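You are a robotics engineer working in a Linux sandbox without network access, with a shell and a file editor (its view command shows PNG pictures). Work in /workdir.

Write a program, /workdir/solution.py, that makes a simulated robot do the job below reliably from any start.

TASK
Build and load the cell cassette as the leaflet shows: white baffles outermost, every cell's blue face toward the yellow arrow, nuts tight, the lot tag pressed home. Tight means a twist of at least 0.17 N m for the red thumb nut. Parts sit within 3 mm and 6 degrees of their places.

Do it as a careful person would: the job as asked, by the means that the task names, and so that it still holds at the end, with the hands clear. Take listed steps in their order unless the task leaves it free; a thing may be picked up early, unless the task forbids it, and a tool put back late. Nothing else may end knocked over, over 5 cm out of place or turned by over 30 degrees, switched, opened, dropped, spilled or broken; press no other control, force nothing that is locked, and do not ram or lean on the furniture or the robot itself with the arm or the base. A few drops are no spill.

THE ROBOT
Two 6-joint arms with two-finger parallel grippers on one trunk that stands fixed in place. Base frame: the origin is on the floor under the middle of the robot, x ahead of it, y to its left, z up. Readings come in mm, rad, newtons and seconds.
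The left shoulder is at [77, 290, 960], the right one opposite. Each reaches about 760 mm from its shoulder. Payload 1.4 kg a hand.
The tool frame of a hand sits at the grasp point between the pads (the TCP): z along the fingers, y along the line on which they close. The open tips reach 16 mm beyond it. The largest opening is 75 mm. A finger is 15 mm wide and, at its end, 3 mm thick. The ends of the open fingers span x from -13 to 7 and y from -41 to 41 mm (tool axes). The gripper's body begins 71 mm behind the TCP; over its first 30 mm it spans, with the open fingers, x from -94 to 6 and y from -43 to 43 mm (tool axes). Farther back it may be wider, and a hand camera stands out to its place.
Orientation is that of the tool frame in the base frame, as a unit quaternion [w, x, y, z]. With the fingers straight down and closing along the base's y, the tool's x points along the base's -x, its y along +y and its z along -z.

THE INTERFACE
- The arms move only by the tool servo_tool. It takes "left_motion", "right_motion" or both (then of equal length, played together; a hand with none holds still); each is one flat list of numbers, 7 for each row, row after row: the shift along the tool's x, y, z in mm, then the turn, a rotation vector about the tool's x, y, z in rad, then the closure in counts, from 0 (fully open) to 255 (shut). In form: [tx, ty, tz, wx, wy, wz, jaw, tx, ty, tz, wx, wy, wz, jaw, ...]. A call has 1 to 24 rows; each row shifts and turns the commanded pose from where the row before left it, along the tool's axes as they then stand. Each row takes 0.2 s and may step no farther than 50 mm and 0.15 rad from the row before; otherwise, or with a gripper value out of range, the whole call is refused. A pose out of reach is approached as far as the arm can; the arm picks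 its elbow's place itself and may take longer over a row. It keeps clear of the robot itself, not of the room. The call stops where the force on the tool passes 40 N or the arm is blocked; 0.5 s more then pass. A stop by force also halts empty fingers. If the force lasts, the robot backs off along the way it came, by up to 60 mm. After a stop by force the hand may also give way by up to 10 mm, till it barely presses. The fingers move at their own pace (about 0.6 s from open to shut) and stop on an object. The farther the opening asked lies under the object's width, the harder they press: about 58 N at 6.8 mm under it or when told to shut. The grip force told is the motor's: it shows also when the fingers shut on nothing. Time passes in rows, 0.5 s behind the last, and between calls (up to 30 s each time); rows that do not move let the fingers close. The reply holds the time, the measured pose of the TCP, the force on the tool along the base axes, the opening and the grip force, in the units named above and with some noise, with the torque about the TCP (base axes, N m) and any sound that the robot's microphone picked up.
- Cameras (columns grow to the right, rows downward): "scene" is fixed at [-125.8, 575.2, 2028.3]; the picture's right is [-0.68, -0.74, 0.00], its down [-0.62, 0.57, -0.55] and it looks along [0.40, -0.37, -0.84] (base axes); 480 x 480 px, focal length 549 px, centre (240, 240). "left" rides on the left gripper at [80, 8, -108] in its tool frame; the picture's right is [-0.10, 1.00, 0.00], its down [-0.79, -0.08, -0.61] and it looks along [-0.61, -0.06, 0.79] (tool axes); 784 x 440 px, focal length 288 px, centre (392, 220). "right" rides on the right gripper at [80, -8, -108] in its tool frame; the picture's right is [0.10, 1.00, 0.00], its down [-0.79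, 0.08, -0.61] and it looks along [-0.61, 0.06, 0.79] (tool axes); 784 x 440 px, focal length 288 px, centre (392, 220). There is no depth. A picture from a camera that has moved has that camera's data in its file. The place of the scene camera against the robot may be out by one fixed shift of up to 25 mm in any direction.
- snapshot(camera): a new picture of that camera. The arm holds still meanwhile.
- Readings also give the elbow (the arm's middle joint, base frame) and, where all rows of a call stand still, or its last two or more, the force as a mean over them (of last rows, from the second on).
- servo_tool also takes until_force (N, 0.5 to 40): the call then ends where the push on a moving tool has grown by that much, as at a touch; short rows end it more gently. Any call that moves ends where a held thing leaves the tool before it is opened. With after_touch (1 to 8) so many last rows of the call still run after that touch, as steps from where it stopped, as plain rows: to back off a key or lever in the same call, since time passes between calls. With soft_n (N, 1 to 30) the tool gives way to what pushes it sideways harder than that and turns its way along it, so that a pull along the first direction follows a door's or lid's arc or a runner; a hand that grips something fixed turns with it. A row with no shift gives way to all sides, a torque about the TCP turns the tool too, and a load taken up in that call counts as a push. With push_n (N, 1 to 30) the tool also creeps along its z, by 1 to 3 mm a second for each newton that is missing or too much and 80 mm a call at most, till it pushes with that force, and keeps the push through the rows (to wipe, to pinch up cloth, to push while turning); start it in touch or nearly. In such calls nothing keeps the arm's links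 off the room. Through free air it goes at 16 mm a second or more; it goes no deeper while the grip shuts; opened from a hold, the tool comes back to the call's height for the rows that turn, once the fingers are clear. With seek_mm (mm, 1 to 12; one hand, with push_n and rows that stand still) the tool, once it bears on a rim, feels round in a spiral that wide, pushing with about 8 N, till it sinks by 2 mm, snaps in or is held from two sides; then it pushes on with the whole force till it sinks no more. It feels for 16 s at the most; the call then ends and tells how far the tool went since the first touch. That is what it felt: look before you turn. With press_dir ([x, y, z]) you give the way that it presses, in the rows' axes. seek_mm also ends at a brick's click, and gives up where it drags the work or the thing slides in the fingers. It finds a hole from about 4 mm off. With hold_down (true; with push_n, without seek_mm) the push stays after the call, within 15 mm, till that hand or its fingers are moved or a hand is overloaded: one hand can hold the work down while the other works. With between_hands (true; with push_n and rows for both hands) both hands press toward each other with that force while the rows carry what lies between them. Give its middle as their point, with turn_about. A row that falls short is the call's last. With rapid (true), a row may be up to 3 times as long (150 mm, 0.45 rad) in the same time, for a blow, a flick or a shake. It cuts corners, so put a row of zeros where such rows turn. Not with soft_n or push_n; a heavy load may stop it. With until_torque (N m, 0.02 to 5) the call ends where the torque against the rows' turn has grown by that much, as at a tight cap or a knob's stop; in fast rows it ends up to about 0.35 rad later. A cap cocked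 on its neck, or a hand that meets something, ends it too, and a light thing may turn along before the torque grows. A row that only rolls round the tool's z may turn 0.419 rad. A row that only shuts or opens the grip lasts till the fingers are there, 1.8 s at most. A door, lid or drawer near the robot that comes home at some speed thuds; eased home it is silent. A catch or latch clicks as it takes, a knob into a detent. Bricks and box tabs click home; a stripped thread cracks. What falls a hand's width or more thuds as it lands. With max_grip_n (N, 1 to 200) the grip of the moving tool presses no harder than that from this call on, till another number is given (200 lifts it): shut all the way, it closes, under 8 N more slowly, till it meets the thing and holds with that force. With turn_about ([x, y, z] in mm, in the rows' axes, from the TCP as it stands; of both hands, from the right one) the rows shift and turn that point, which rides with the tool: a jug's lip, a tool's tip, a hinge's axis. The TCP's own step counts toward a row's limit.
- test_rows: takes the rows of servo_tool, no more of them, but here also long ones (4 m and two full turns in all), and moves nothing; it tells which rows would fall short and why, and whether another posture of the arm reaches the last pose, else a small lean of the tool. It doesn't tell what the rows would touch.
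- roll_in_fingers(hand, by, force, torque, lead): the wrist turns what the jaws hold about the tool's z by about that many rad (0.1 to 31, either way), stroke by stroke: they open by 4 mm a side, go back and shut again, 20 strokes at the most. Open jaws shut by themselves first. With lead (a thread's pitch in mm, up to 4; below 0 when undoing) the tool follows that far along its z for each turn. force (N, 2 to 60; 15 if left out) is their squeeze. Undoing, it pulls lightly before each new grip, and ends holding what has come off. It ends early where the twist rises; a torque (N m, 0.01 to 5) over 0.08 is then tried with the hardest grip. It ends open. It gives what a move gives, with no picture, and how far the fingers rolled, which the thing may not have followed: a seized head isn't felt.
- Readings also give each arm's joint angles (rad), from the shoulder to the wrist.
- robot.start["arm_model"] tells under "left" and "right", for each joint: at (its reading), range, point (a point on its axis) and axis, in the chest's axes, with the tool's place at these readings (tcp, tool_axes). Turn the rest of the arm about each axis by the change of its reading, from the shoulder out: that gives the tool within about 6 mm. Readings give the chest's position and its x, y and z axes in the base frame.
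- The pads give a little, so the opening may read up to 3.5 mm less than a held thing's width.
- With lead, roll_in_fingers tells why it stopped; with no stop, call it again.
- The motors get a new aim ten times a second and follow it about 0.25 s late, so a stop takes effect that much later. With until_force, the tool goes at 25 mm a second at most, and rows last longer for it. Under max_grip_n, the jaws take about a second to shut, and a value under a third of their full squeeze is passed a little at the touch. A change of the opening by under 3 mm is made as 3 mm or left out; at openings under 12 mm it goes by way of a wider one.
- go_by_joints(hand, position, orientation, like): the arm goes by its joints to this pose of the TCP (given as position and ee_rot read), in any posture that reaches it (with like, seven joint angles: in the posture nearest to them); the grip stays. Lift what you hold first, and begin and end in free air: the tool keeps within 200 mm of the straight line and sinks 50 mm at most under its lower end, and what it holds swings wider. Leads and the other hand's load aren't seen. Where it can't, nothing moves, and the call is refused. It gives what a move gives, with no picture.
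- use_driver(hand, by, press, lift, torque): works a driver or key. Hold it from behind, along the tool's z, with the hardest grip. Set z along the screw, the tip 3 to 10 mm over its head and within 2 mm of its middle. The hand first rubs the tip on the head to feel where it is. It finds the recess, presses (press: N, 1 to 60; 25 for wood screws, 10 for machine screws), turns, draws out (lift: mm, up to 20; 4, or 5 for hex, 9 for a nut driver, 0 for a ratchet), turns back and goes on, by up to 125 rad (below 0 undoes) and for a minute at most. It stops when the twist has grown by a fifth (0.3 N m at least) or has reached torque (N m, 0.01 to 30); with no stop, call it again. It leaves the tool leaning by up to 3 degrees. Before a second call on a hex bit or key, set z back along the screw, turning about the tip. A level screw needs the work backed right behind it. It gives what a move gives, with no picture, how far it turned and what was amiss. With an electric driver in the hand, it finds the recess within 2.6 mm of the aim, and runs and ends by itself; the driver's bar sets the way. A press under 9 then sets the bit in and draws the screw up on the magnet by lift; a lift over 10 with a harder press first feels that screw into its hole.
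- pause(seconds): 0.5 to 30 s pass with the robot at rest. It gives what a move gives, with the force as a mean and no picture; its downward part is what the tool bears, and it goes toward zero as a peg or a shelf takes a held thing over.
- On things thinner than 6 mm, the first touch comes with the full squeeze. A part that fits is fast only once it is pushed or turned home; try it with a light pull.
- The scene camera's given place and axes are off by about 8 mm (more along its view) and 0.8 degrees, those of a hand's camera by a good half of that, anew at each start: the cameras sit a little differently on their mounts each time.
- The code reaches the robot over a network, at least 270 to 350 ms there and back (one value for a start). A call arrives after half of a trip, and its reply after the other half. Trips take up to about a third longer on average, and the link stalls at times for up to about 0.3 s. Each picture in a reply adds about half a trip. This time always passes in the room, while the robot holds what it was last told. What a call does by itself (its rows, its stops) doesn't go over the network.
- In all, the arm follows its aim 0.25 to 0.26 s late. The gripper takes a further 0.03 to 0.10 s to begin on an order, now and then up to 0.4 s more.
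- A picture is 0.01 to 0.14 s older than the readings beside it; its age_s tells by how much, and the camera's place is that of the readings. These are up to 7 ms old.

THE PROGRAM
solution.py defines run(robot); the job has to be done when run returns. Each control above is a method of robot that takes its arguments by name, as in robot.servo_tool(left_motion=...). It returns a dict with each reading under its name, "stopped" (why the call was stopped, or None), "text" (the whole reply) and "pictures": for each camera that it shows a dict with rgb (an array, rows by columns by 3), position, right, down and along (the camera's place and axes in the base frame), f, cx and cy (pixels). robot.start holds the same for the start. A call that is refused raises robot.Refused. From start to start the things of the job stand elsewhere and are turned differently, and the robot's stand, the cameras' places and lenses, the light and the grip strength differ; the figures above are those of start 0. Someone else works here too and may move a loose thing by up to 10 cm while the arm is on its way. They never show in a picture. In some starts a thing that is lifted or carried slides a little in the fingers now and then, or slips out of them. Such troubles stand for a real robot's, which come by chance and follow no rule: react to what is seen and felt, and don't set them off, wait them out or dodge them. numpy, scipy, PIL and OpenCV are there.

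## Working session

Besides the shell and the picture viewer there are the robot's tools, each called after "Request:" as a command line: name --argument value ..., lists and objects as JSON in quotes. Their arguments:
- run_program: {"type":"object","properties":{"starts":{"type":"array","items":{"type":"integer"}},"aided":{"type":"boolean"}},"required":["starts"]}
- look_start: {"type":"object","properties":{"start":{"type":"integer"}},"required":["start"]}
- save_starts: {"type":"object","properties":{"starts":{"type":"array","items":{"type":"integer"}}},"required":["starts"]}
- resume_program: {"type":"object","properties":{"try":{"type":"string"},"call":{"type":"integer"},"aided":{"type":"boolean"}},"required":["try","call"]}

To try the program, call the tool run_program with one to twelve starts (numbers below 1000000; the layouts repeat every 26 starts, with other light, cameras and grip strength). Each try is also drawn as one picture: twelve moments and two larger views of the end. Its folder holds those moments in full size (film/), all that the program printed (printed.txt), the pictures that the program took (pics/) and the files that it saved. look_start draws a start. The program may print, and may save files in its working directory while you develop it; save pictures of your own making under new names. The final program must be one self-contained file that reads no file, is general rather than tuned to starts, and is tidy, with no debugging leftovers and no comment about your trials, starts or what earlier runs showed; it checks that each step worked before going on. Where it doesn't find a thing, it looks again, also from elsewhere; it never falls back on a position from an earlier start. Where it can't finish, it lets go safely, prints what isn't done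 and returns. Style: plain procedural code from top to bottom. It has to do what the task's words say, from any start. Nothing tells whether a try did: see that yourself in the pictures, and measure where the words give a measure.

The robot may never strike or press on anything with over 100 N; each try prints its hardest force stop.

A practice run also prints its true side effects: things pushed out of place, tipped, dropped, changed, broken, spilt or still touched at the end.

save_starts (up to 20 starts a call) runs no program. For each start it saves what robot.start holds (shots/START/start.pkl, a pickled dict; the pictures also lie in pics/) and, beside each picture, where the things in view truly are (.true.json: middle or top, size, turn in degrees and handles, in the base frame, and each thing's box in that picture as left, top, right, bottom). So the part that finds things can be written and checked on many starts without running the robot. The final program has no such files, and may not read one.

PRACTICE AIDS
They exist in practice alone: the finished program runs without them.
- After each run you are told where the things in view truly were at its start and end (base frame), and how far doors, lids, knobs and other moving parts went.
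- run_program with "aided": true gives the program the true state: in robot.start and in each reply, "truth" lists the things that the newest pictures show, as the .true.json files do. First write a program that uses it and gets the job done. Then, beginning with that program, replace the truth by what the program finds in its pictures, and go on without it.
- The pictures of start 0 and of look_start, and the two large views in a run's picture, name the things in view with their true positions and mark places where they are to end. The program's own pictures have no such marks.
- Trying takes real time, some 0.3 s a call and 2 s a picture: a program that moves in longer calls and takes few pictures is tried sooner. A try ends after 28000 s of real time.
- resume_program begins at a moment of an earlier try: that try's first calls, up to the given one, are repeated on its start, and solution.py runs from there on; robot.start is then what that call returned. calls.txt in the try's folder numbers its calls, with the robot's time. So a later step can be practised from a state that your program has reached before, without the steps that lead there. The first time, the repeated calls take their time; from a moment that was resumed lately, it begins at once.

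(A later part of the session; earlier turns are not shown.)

View /workdir/v/m189.png

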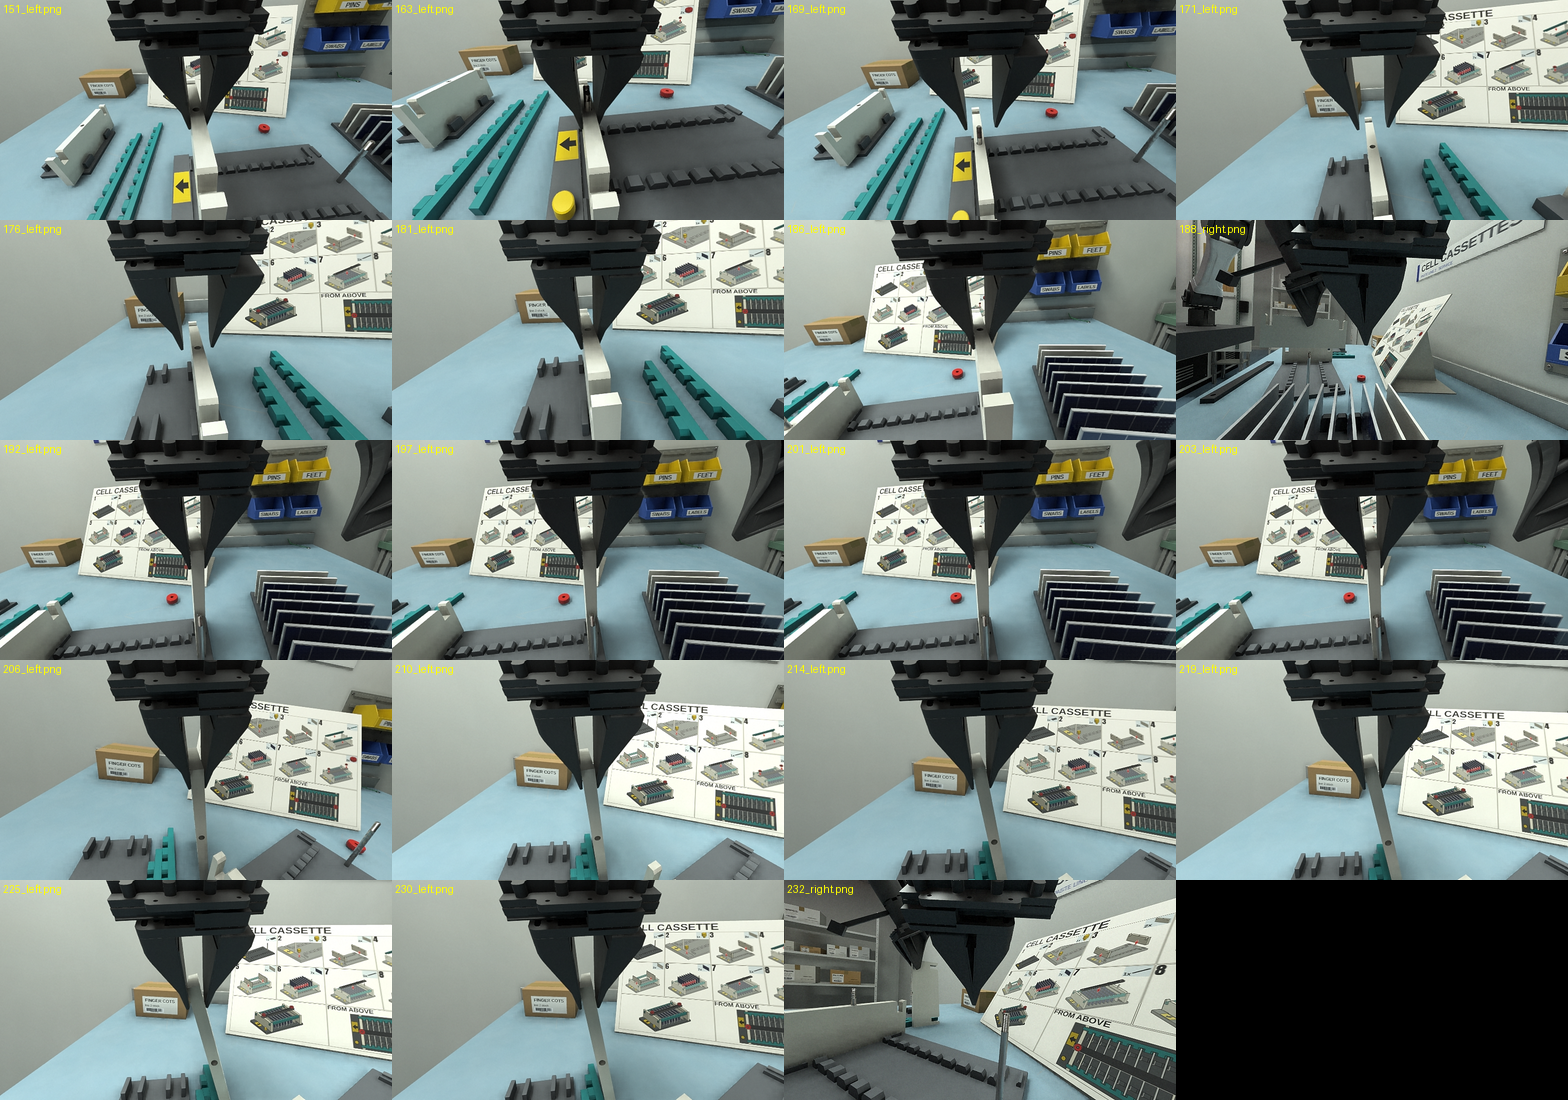

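View /workdir/v/m201.png

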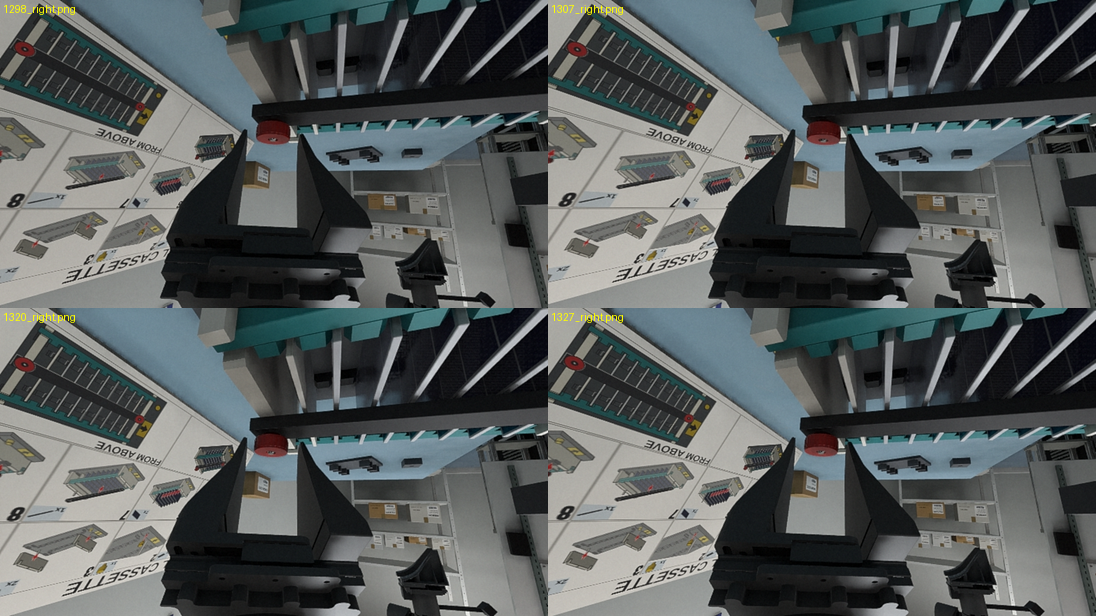

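```bash
cd /workdir && R=runs/042_start189/pics; python mont.py v/m189b.png 2 1 180 $R/181_left.png $R/186_left.png $R/188_right.png $R/192_left.png $R/206_left.png $R/232_right.png; cat src/70_skills.py | sed -n 1,260p
```

```text
# ---------------------------------------------------------------- taking and placing

def look(robot, hand, *parts, again=False):
    """Takes a picture and brings all that shows in it up to date, these parts with special care.

    Things may have shifted a little, unless this is another look at the same moment. A thing that
    is not where it was is sought nearby. Returns for each thing whether it was seen.
    """
    view = state["view"] = make_view(*picture(robot, hand))
    for name in () if again else lying_about(None):
        loosen_on_table(name, 0.6, 0.3)
        for part in with_contents(name)[1:]:
            loosen(part, spread((0.1, 0.1, 0), 0.05))
    seen = take_in(view)
    for name in lying_about(None):
        if name in fallen:
            seen.setdefault(name, False)
        elif name in astray or (seen[name] is False and (name in map(root, parts) or in_plain_view(view, name))):
            seen[name] = find(view, name, np.inf if name in astray else 130)
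            note("SOUGHT", name, seen[name])
        if seen[name]:
            astray.discard(name)
    seen.update({name: confirm(view, name) for name in {*held.values(), *parts} - set(seen)})
    trace(view, "look")
    return seen


def look_from_side(robot, hand, name):
    """Lets the other hand look at what this one works on, since a camera hardly sees shifts along its line of sight."""
    with contextlib.suppress(LookupError):
        for pose in itertools.islice(side_views(OTHER[hand], name), 2):
            if stride(world(OTHER[hand]), pose) > 1:
                travel(robot, OTHER[hand], pose)
            seen = look(robot, OTHER[hand], name, again=True)[name]
            note("side view", name, norm(middle(name) - world(OTHER[hand] + " eye")[:3, 3]), seen)
            if seen:
                return
    note("NO SIDE VIEW")


def in_plain_view(view, name):
    eye = world(view["hand"] + " eye")[:3, 3]
    whole = len(exposed(name, eye, [name])["at"])
    return len(visible(view, name)["at"]) > 0.6 * whole and norm(eye - world(name)[:3, 3]) < 330


def examine(robot, name):
    """Takes a close look at a part that was found from afar and works out afresh which way it points.

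    If it does not lie flat on the table, it will be sought like a fallen one. Returns whether it is made out.
    """
    if name not in fallen and parent[name] is None:
        astray.add(name)
        if not inspect(robot, name):
            fallen.add(name)
    return name not in astray


def inspect(robot, name, distance=60, tries=3, needed=1):
    """Looks at a thing from up to so many different sides until it has been seen so often. Returns whether it was."""
    for hand, tool in itertools.islice(viewpoints(name, distance), tries):
        travel(robot, hand, tool)
        needed -= bool(look(robot, hand, name)[name])
        if not needed:
            break
    return not needed


def grounded(name):
    """The pose of a part moved straight down or up until it touches the table."""
    return shift(z=TABLE - carry(world(name), shape[name]["skin"])[:, 2].min()) @ world(name)


def lose(name):
    """Notes that a part has fallen, to somewhere about under its last place."""
    put(name, None, grounded(name))
    astray.add(name)
    fallen.add(name)
    mounted.pop(name, None)


def expect(name, pose, seen):
    """Raises LookupError unless a thing, if it showed in the last look, is about at this pose."""
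    if seen[name] is False and parent[name] not in HANDS:
        astray.add(name if seen[root(name)] and name not in done else root(name))
    if seen[name] is False or stride(pose, world(name)) > 45:
        raise LookupError(name + " is not where it was")


def offset(name, pose):
    """The twist from a pose to where a thing is, in the pose's axes."""
    return untwist(inverse(pose) @ world(name))


def back_off(robot, hand):
    tool = world(hand)
    follow(robot, hand, straight(hand, tool, raised(tool)) + straight(hand, raised(tool), stand_off(hand, tool)), 14)


def grip(robot, hand, name, hold, how):
    """Shuts the hand on a thing. Raises LookupError if it has moved or the opening comes out wrong."""
    planned = world(name)

    def aim_anew():
        expect(name, planned, look(robot, hand, name))
        return world(name) @ hold

    closure[hand] = counts(how["jaws"])
    spoilt.append(planned @ hold)
    travel(robot, hand, stand_off(hand, planned @ hold))
    tool = aim_anew()
    slide(robot, hand, first_in_reach(hand, [raised(tool, z) for z in (30, 22)]), 14)
    arrive(robot, hand, raised(tool), 2.0, 2)
    tool = aim_anew()
    for _ in range(3):
        slide(robot, hand, raised(tool, -how["sink"]), 7)
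        miss = norm(offset(hand, raised(tool, -0.8 * how["sink"]))[:3])
        note("at grasp", name, offset(hand, tool) * (1, 1, 1, 57, 57, 57), state["reply"][hand + "_ft_force"])
        if miss < 3:
            break
        learn_droop(hand, 0.6)
    if miss < 7:
        set_jaws(robot, hand, 0, max_grip_n=how["squeeze"])
        note("shut", opening[hand])
    if is_empty(hand) or not -2.5 < opening[hand] - how["width"] < 2:
        set_jaws(robot, hand, how["jaws"])
        back_off(robot, hand)
        if kind(name) in RESTS and parent[name] is None:
            astray.add(name)
        raise LookupError("no grip on " + name)
    spoilt.pop()


def take(robot, hand, name, hold, how):
    """Grips a part and lets it ride on the hand from then on."""
    grip(robot, hand, name, hold, how)
    slip = untwist(inverse(world(hand)) @ world(name) @ hold) * (1, 0, 1, 0, 1, 0)
    if parent[name] in CONTENTS:
        home[name] = parent[name], local[name]
    put(name, hand, twist(slip) @ inverse(hold), IN_GRIP, world(hand))
    held[hand] = name


def pick(robot, hand, name, hold, how):
    rise = lift(name, how)
    take(robot, hand, name, hold, how)
    slide(robot, hand, raised(world(hand), rise), 7)
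    check_hold(robot, hand)
    note("in hand", untwist(local[name] @ hold) * (1, 1, 1, 57, 57, 57))


def pass_on(robot, giver, onward=False, writer=None):
    """Gives what a hand holds to the other. Returns whether that was done."""
    name = held[giver]
    usual, taker = HANDLING[kind(name)], OTHER[giver]
    way = kind(name) not in ROUND and plan_handover(name, as_held(name, usual), onward, writer)
    note("HANDOVER", name, giver, way and (way[2][:3], way[3][:3, 3]))
    if way:
        travel(robot, giver, way[2] @ way[1])
        try:
            take(robot, taker, name, way[3], usual)
        except LookupError:
            if is_empty(giver):
                raise
            set_jaws(robot, taker, usual["jaws"])
            return False
        del held[giver]
        set_jaws(robot, giver, opening[giver] + 15)
        slide(robot, giver, first_in_reach(giver, [world(giver) @ shift(z=-back) for back in (50, 35, 22)]))
        park(robot, giver)
        check_hold(robot, taker)
        note("in hand", untwist(local[name] @ way[3]) * (1, 1, 1, 57, 57, 57))
    return bool(way)


def is_empty(hand):
    return opening[hand] < 1.2


def check_hold(robot, hand, *goals):
    """Looks at what a hand holds and returns whether it is made out.

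    Raises LookupError if it is lost, or if where it should go has moved.
    """
    if is_empty(hand):
        raise LookupError(held[hand] + " has slipped out")
    before = [world(name) for name in goals]
    seen = look(robot, hand, *goals)
    note("POOR HOLD", held[hand]) if not seen[held[hand]] else 0
    for name, pose in zip(goals, before):
        expect(name, pose, seen)
    return seen[held[hand]]


def release(robot, hand, holder, pose):
    """Opens the hand on a thing that should now have this pose in that holder. Returns whether it is seen."""
    name = held.pop(hand)
    bear(robot, hand)
    set_jaws(robot, hand, opening[hand] + 15)
    put(name, holder, pose, spread(1.0, 0.7) * (holder is not None))
    if holder is None:
        loosen_on_table(name, 4, 4)
    back_off(robot, hand)
    if look(robot, hand, name)[name] or inspect(robot, name):
        return True
    lose(name)
    return False


def set_down(robot, hand, spot):
    name = held[hand]
    travel(robot, hand, ABOVE @ spot @ inverse(local[name]))
    check_hold(robot, hand)
    arrive(robot, hand, shift(z=10) @ spot @ inverse(local[name]), 1.5, 2)
    slide(robot, hand, shift(z=-3) @ spot @ inverse(local[name]), 4)
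    rest(robot, hand)
    release(robot, hand, None, spot)


def misses(name, seat):
    """How far each tip of a thing is from its place in a seat on the base, in the seat's axes."""
    tips = HANDLING[kind(name)]["tips"]
    return carry(inverse(world("base") @ seat) @ world(name), tips) - tips


def height(name, seat):
    return misses(name, seat)[:, 2].max()


def is_down(name, seat):
    z = misses(name, seat)[:, 2] - HANDLING[kind(name)]["depth"]
    return z.mean() < 2.5 and z.max() < 5


def over(name, seat, z):
    """The tool pose that holds a thing this high over its seat."""
    return world("base") @ shift(z=z) @ seat @ inverse(local[name])


def line_up(robot, hand, name, seat):
    """Brings the held thing just over its seat. Returns whether it is seen to be near enough."""
    how = HANDLING[kind(name)]
    for allowed in (1.1, 1.4, 2.5):
        arrive(robot, hand, over(name, seat, how["entry"] + 3.5), how["slack"].min(), 3)
        check_hold(robot, hand)
        note("hover", name, misses(name, seat).ravel())
        if norm(misses(name, seat)[:, :2] / how["slack"]).max() < allowed:
            return True
    return False


def jiggle(robot, hand, name, seat, size):
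    """Sways a thing that has caught round its seat, under a light push."""
    t, level = np.linspace(0, 2 * math.pi, 60), height(name, seat) - 3.5
    sway = np.c_[np.sin(2 * t), np.sin(3 * t), np.sin(5 * t) / 200] * size
    poses = [over(name, seat @ shift(x, y) @ turn(Z, yaw), level) for x, y, yaw in sway]
    follow(robot, hand, joints_in_reach(hand, poses), 5)
    note("jiggled", name, misses(name, seat).ravel())
```

View /workdir/v/m189b.png

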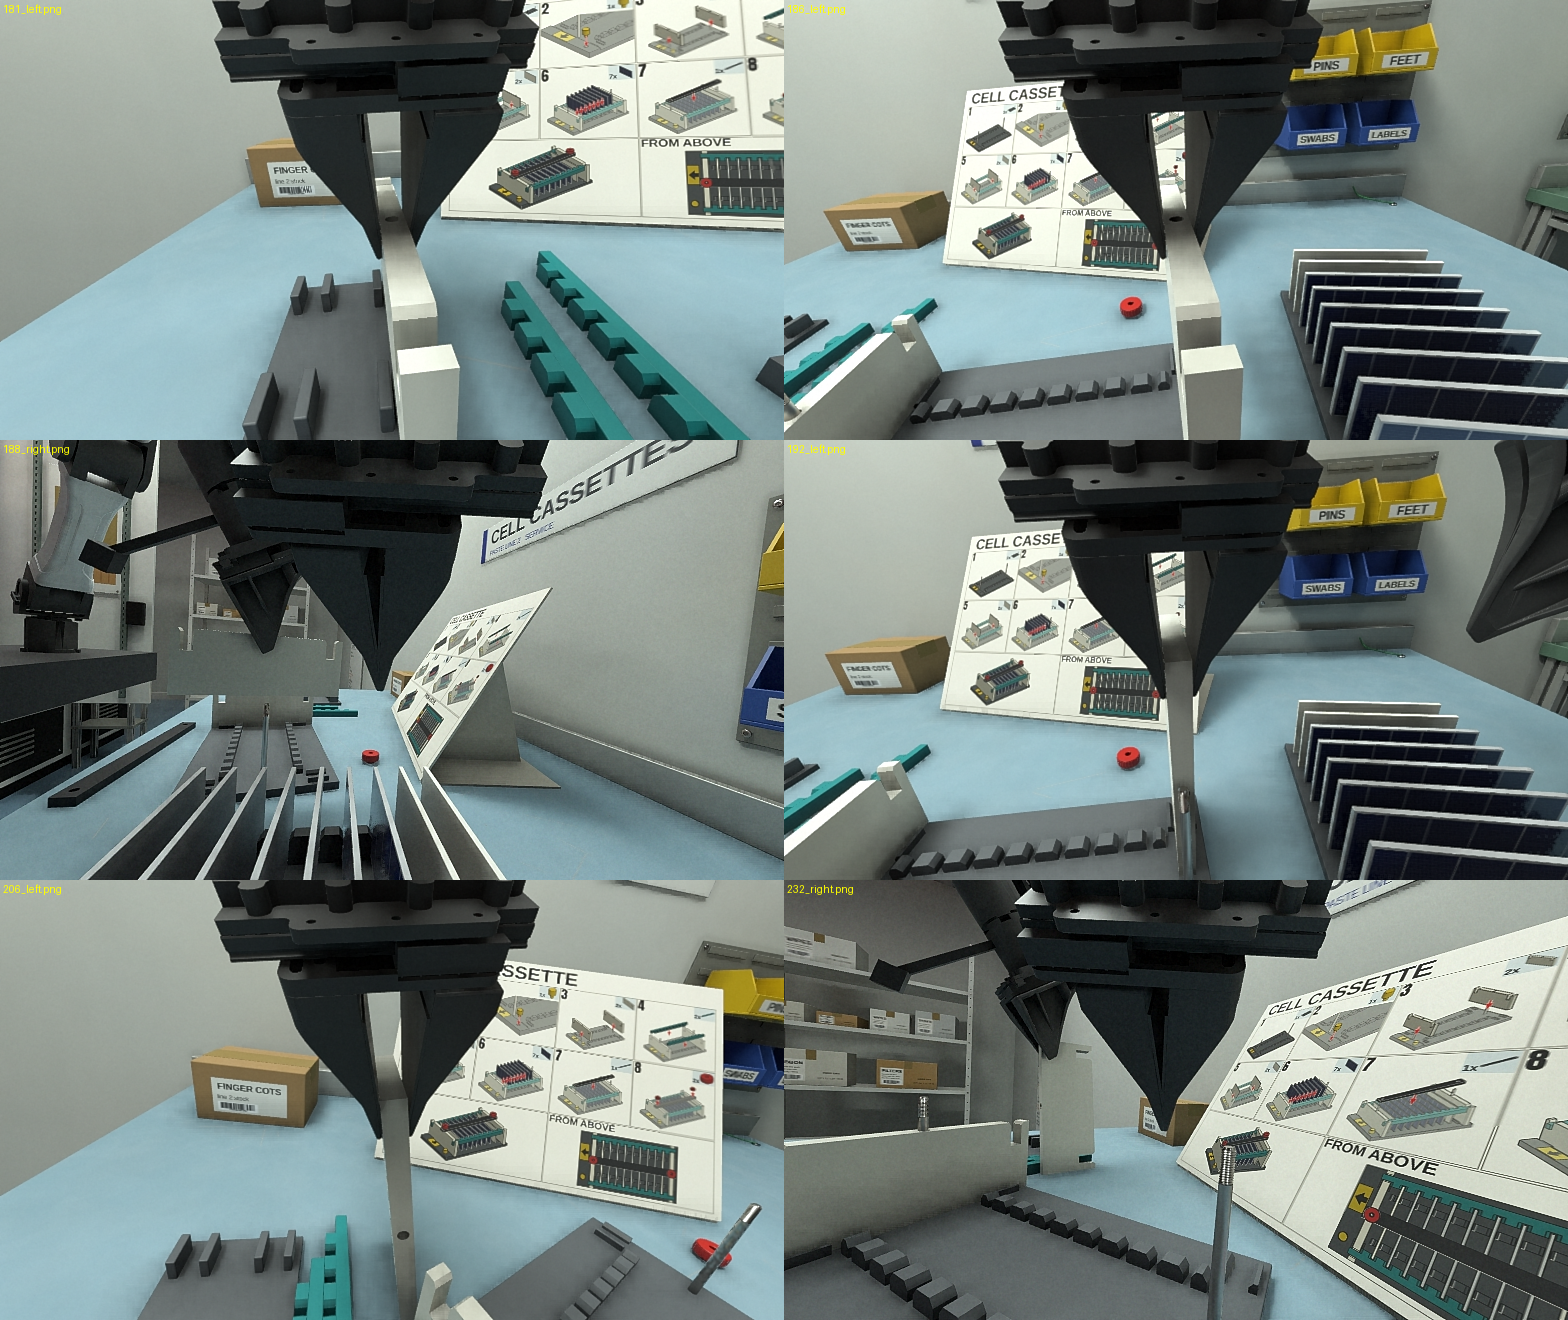

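View /workdir/runs/042_start201/film.png

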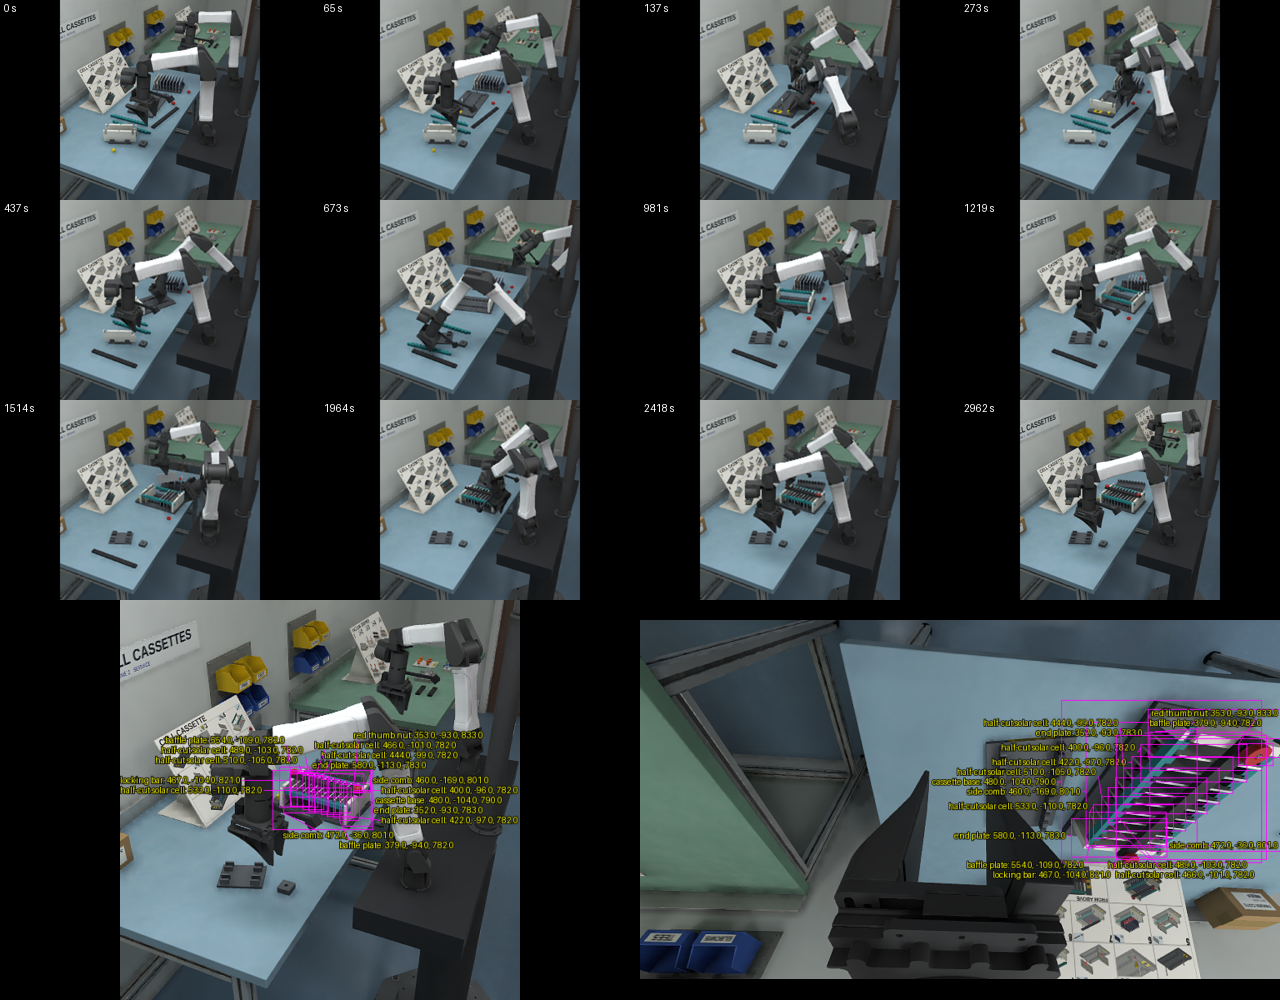

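```bash
cd /workdir && md5sum solution.py runs/042_start203/solution.py && grep -nEi 'note\(|trace\(|checkpoint|truth|open\(|pickle|\.save|imwrite|start [0-9]|trial|debug' solution.py; grep -n '^import\|^from' solution.py; awk '/^def tighten/,/^def [a-su-z]/' solution.py | head -70; grep -n 'TIGHT' solution.py
```

```text
043a91e0574b72be247c00bd3641731b  solution.py
043a91e0574b72be247c00bd3641731b  runs/042_start203/solution.py
1744:    return np.trace(local[name][:3, :3] @ HANDLING[kind(name)]["grasps"][:, :3, :3], axis1=1, axis2=2).max() > 2.75
8:import contextlib
9:import itertools
10:import math
12:import cv2
13:import numpy as np
14:from scipy.optimize import linear_sum_assignment
15:from scipy.spatial import ConvexHull
16:from scipy.spatial.transform import Rotation
def tighten(robot, name, hand, holds):
    """Runs a nut down in strokes with a grip so light that it slips at the end, then twists it tight."""
    seat, jaws, firm = mounted[name], HANDLING["nut"]["jaws"], False

    def tools():
        return world("base") @ shift(z=height(name, seat)) @ seat @ holds

    park(robot, OTHER[hand])
    closure[hand] = counts(jaws)
    travel(robot, hand, ABOVE @ tools()[0])
    expect(name, world(name), look(robot, hand, name))
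    slide(robot, hand, tools()[0], 7)
    for _ in range(1200 // len(holds)):
        put(name, "base", shift(z=height(name, seat)) @ seat, spread((0.15, 0.15, 0.5), 0.2))
        if look(robot, hand, name)["base"] is False or stride(world(hand), tools()[0]) > 25:
            break
        if norm(offset(hand, tools()[0])[:3]) > 1.5:
            arrive(robot, hand, tools()[0], 1.5, 2)
        set_jaws(robot, hand, 0, max_grip_n=200 if firm else 9)
        gripped = 22 < opening[hand] < 26.5
        tight = gripped and firm and wrench(robot, hand)
        firm = gripped and not firm and (run_down(robot, hand, tools()) or height(name, seat) < 0.6) \
            and height(name, seat) < 3
        set_jaws(robot, hand, jaws)
        if tight or not gripped:
            back_off(robot, hand)
            return tight
        stop = np.argmin([stride(tool, world(hand)) for tool in tools()])
        follow(robot, hand, joints_for(hand, tools()[stop::-1]), 40)
        learn_droop(hand, 0.5)
    back_off(robot, hand)
    return False


# ---------------------------------------------------------------- making room and bringing things into reach

HANDLES = {
    "base": handling(10, 22, grasps(itertools.product((-77, -33, -11, 11, 33, 77), (-40, 40)), 12, (0, 180))),
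    "rack": handling(10, 22, grasps(itertools.product((-77, -33, 33, 77), (-45.5, 45.5)), 13, (0, 180))
                     + grasps(itertools.product((-103, -101.5), (-45.5, 45.5)), 11, (0,), (45, 48, 51))
                     + grasps(itertools.product((103, 101.5), (-45.5, 45.5)), 11, (180,), (45, 48, 51))),
    "end plate": handling(12, 22, grasps(ALONG_PLATE, 50, (90, -90))),
}
UNDERSIDE = np.array([(95, 0, -110, 1), (-94, 0, -49, 1), (-94, 0, -240, 1)]).T


def stop_over(robot, name, avoid=(), onward=True, side=0, more_ways=()):
```

```bash
cd /workdir && awk '/^def wrench/{p=1} /^def tighten/{p=0} p' solution.py; awk '/^def press_home/{p=1;print;next} /^def /{p=0} p' solution.py; grep -c 'left the tool' runs/042_start*/printed.txt
```

```text
def wrench(robot, hand):
    """Twists the firmly gripped nut on in small steps while it resists. Returns whether it has come tight.

    The joints' friction adds about 0.04 N m to the moment that is read.
    """
    before, moments, peak = world(hand), [], 0.0
    for lead in range(600, 1100, 25):
        bear(robot, hand, torque=(0, 0, -lead))
        moments.append(twisting(hand))
        if len(moments) > 2:
            peak = max(peak, np.mean(moments[-3:]))
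            if not max(0.1, peak - 0.06) < np.mean(moments[-3:]) < 0.29 or heading(before @ inverse(world(hand))) > 0.8:
                break
    bear(robot, hand)
    return peak > 0.25


def run_down(robot, hand, tools):
    """Turns the lightly gripped nut along these tool poses. Returns whether it began to resist."""
    for piece in np.array_split(tools, 3):
        with contextlib.suppress(LookupError):
            follow(robot, hand, joints_for(hand, piece), 40)
        if twisting(hand) > 0.1 or state["reply"]["stopped"]:
            return True
    return False


def press_home(robot):
    """Takes the standing tag from above and presses it down until it snaps or is seen to be home."""
    for force in (30, 34, 36):
        way = None if state["snapped"] else plan_press()
        if way is None:
            break
        hand = way[1]
        grip(robot, hand, "tag", way[2], TAG_PRESS)
        push(robot, hand, force * np.array([0.4, 0.65, 0.85, 1, 1]))
        bear(robot, hand)
        set_jaws(robot, hand, TAG_PRESS["jaws"])
        put("tag", "base", shift(z=1) @ mounted["tag"], spread((0.25, 0.25, 3), 0.5))
        back_off(robot, hand)
        seen = look(robot, hand, "tag")["tag"] or inspect(robot, "tag")
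        look_from_side(robot, hand, "tag")
        if seen and force > 30 and height("tag", mounted["tag"]) < 0.9 and in_seat("tag", mounted["tag"]):
            return True
    return state["snapped"]


runs/042_start181/printed.txt:1
runs/042_start183/printed.txt:0
runs/042_start185/printed.txt:2
runs/042_start187/printed.txt:0
runs/042_start189/printed.txt:1
runs/042_start191/printed.txt:0
runs/042_start193/printed.txt:0
runs/042_start195/printed.txt:1
runs/042_start197/printed.txt:0
runs/042_start199/printed.txt:0
runs/042_start201/printed.txt:3
runs/042_start203/printed.txt:1
```

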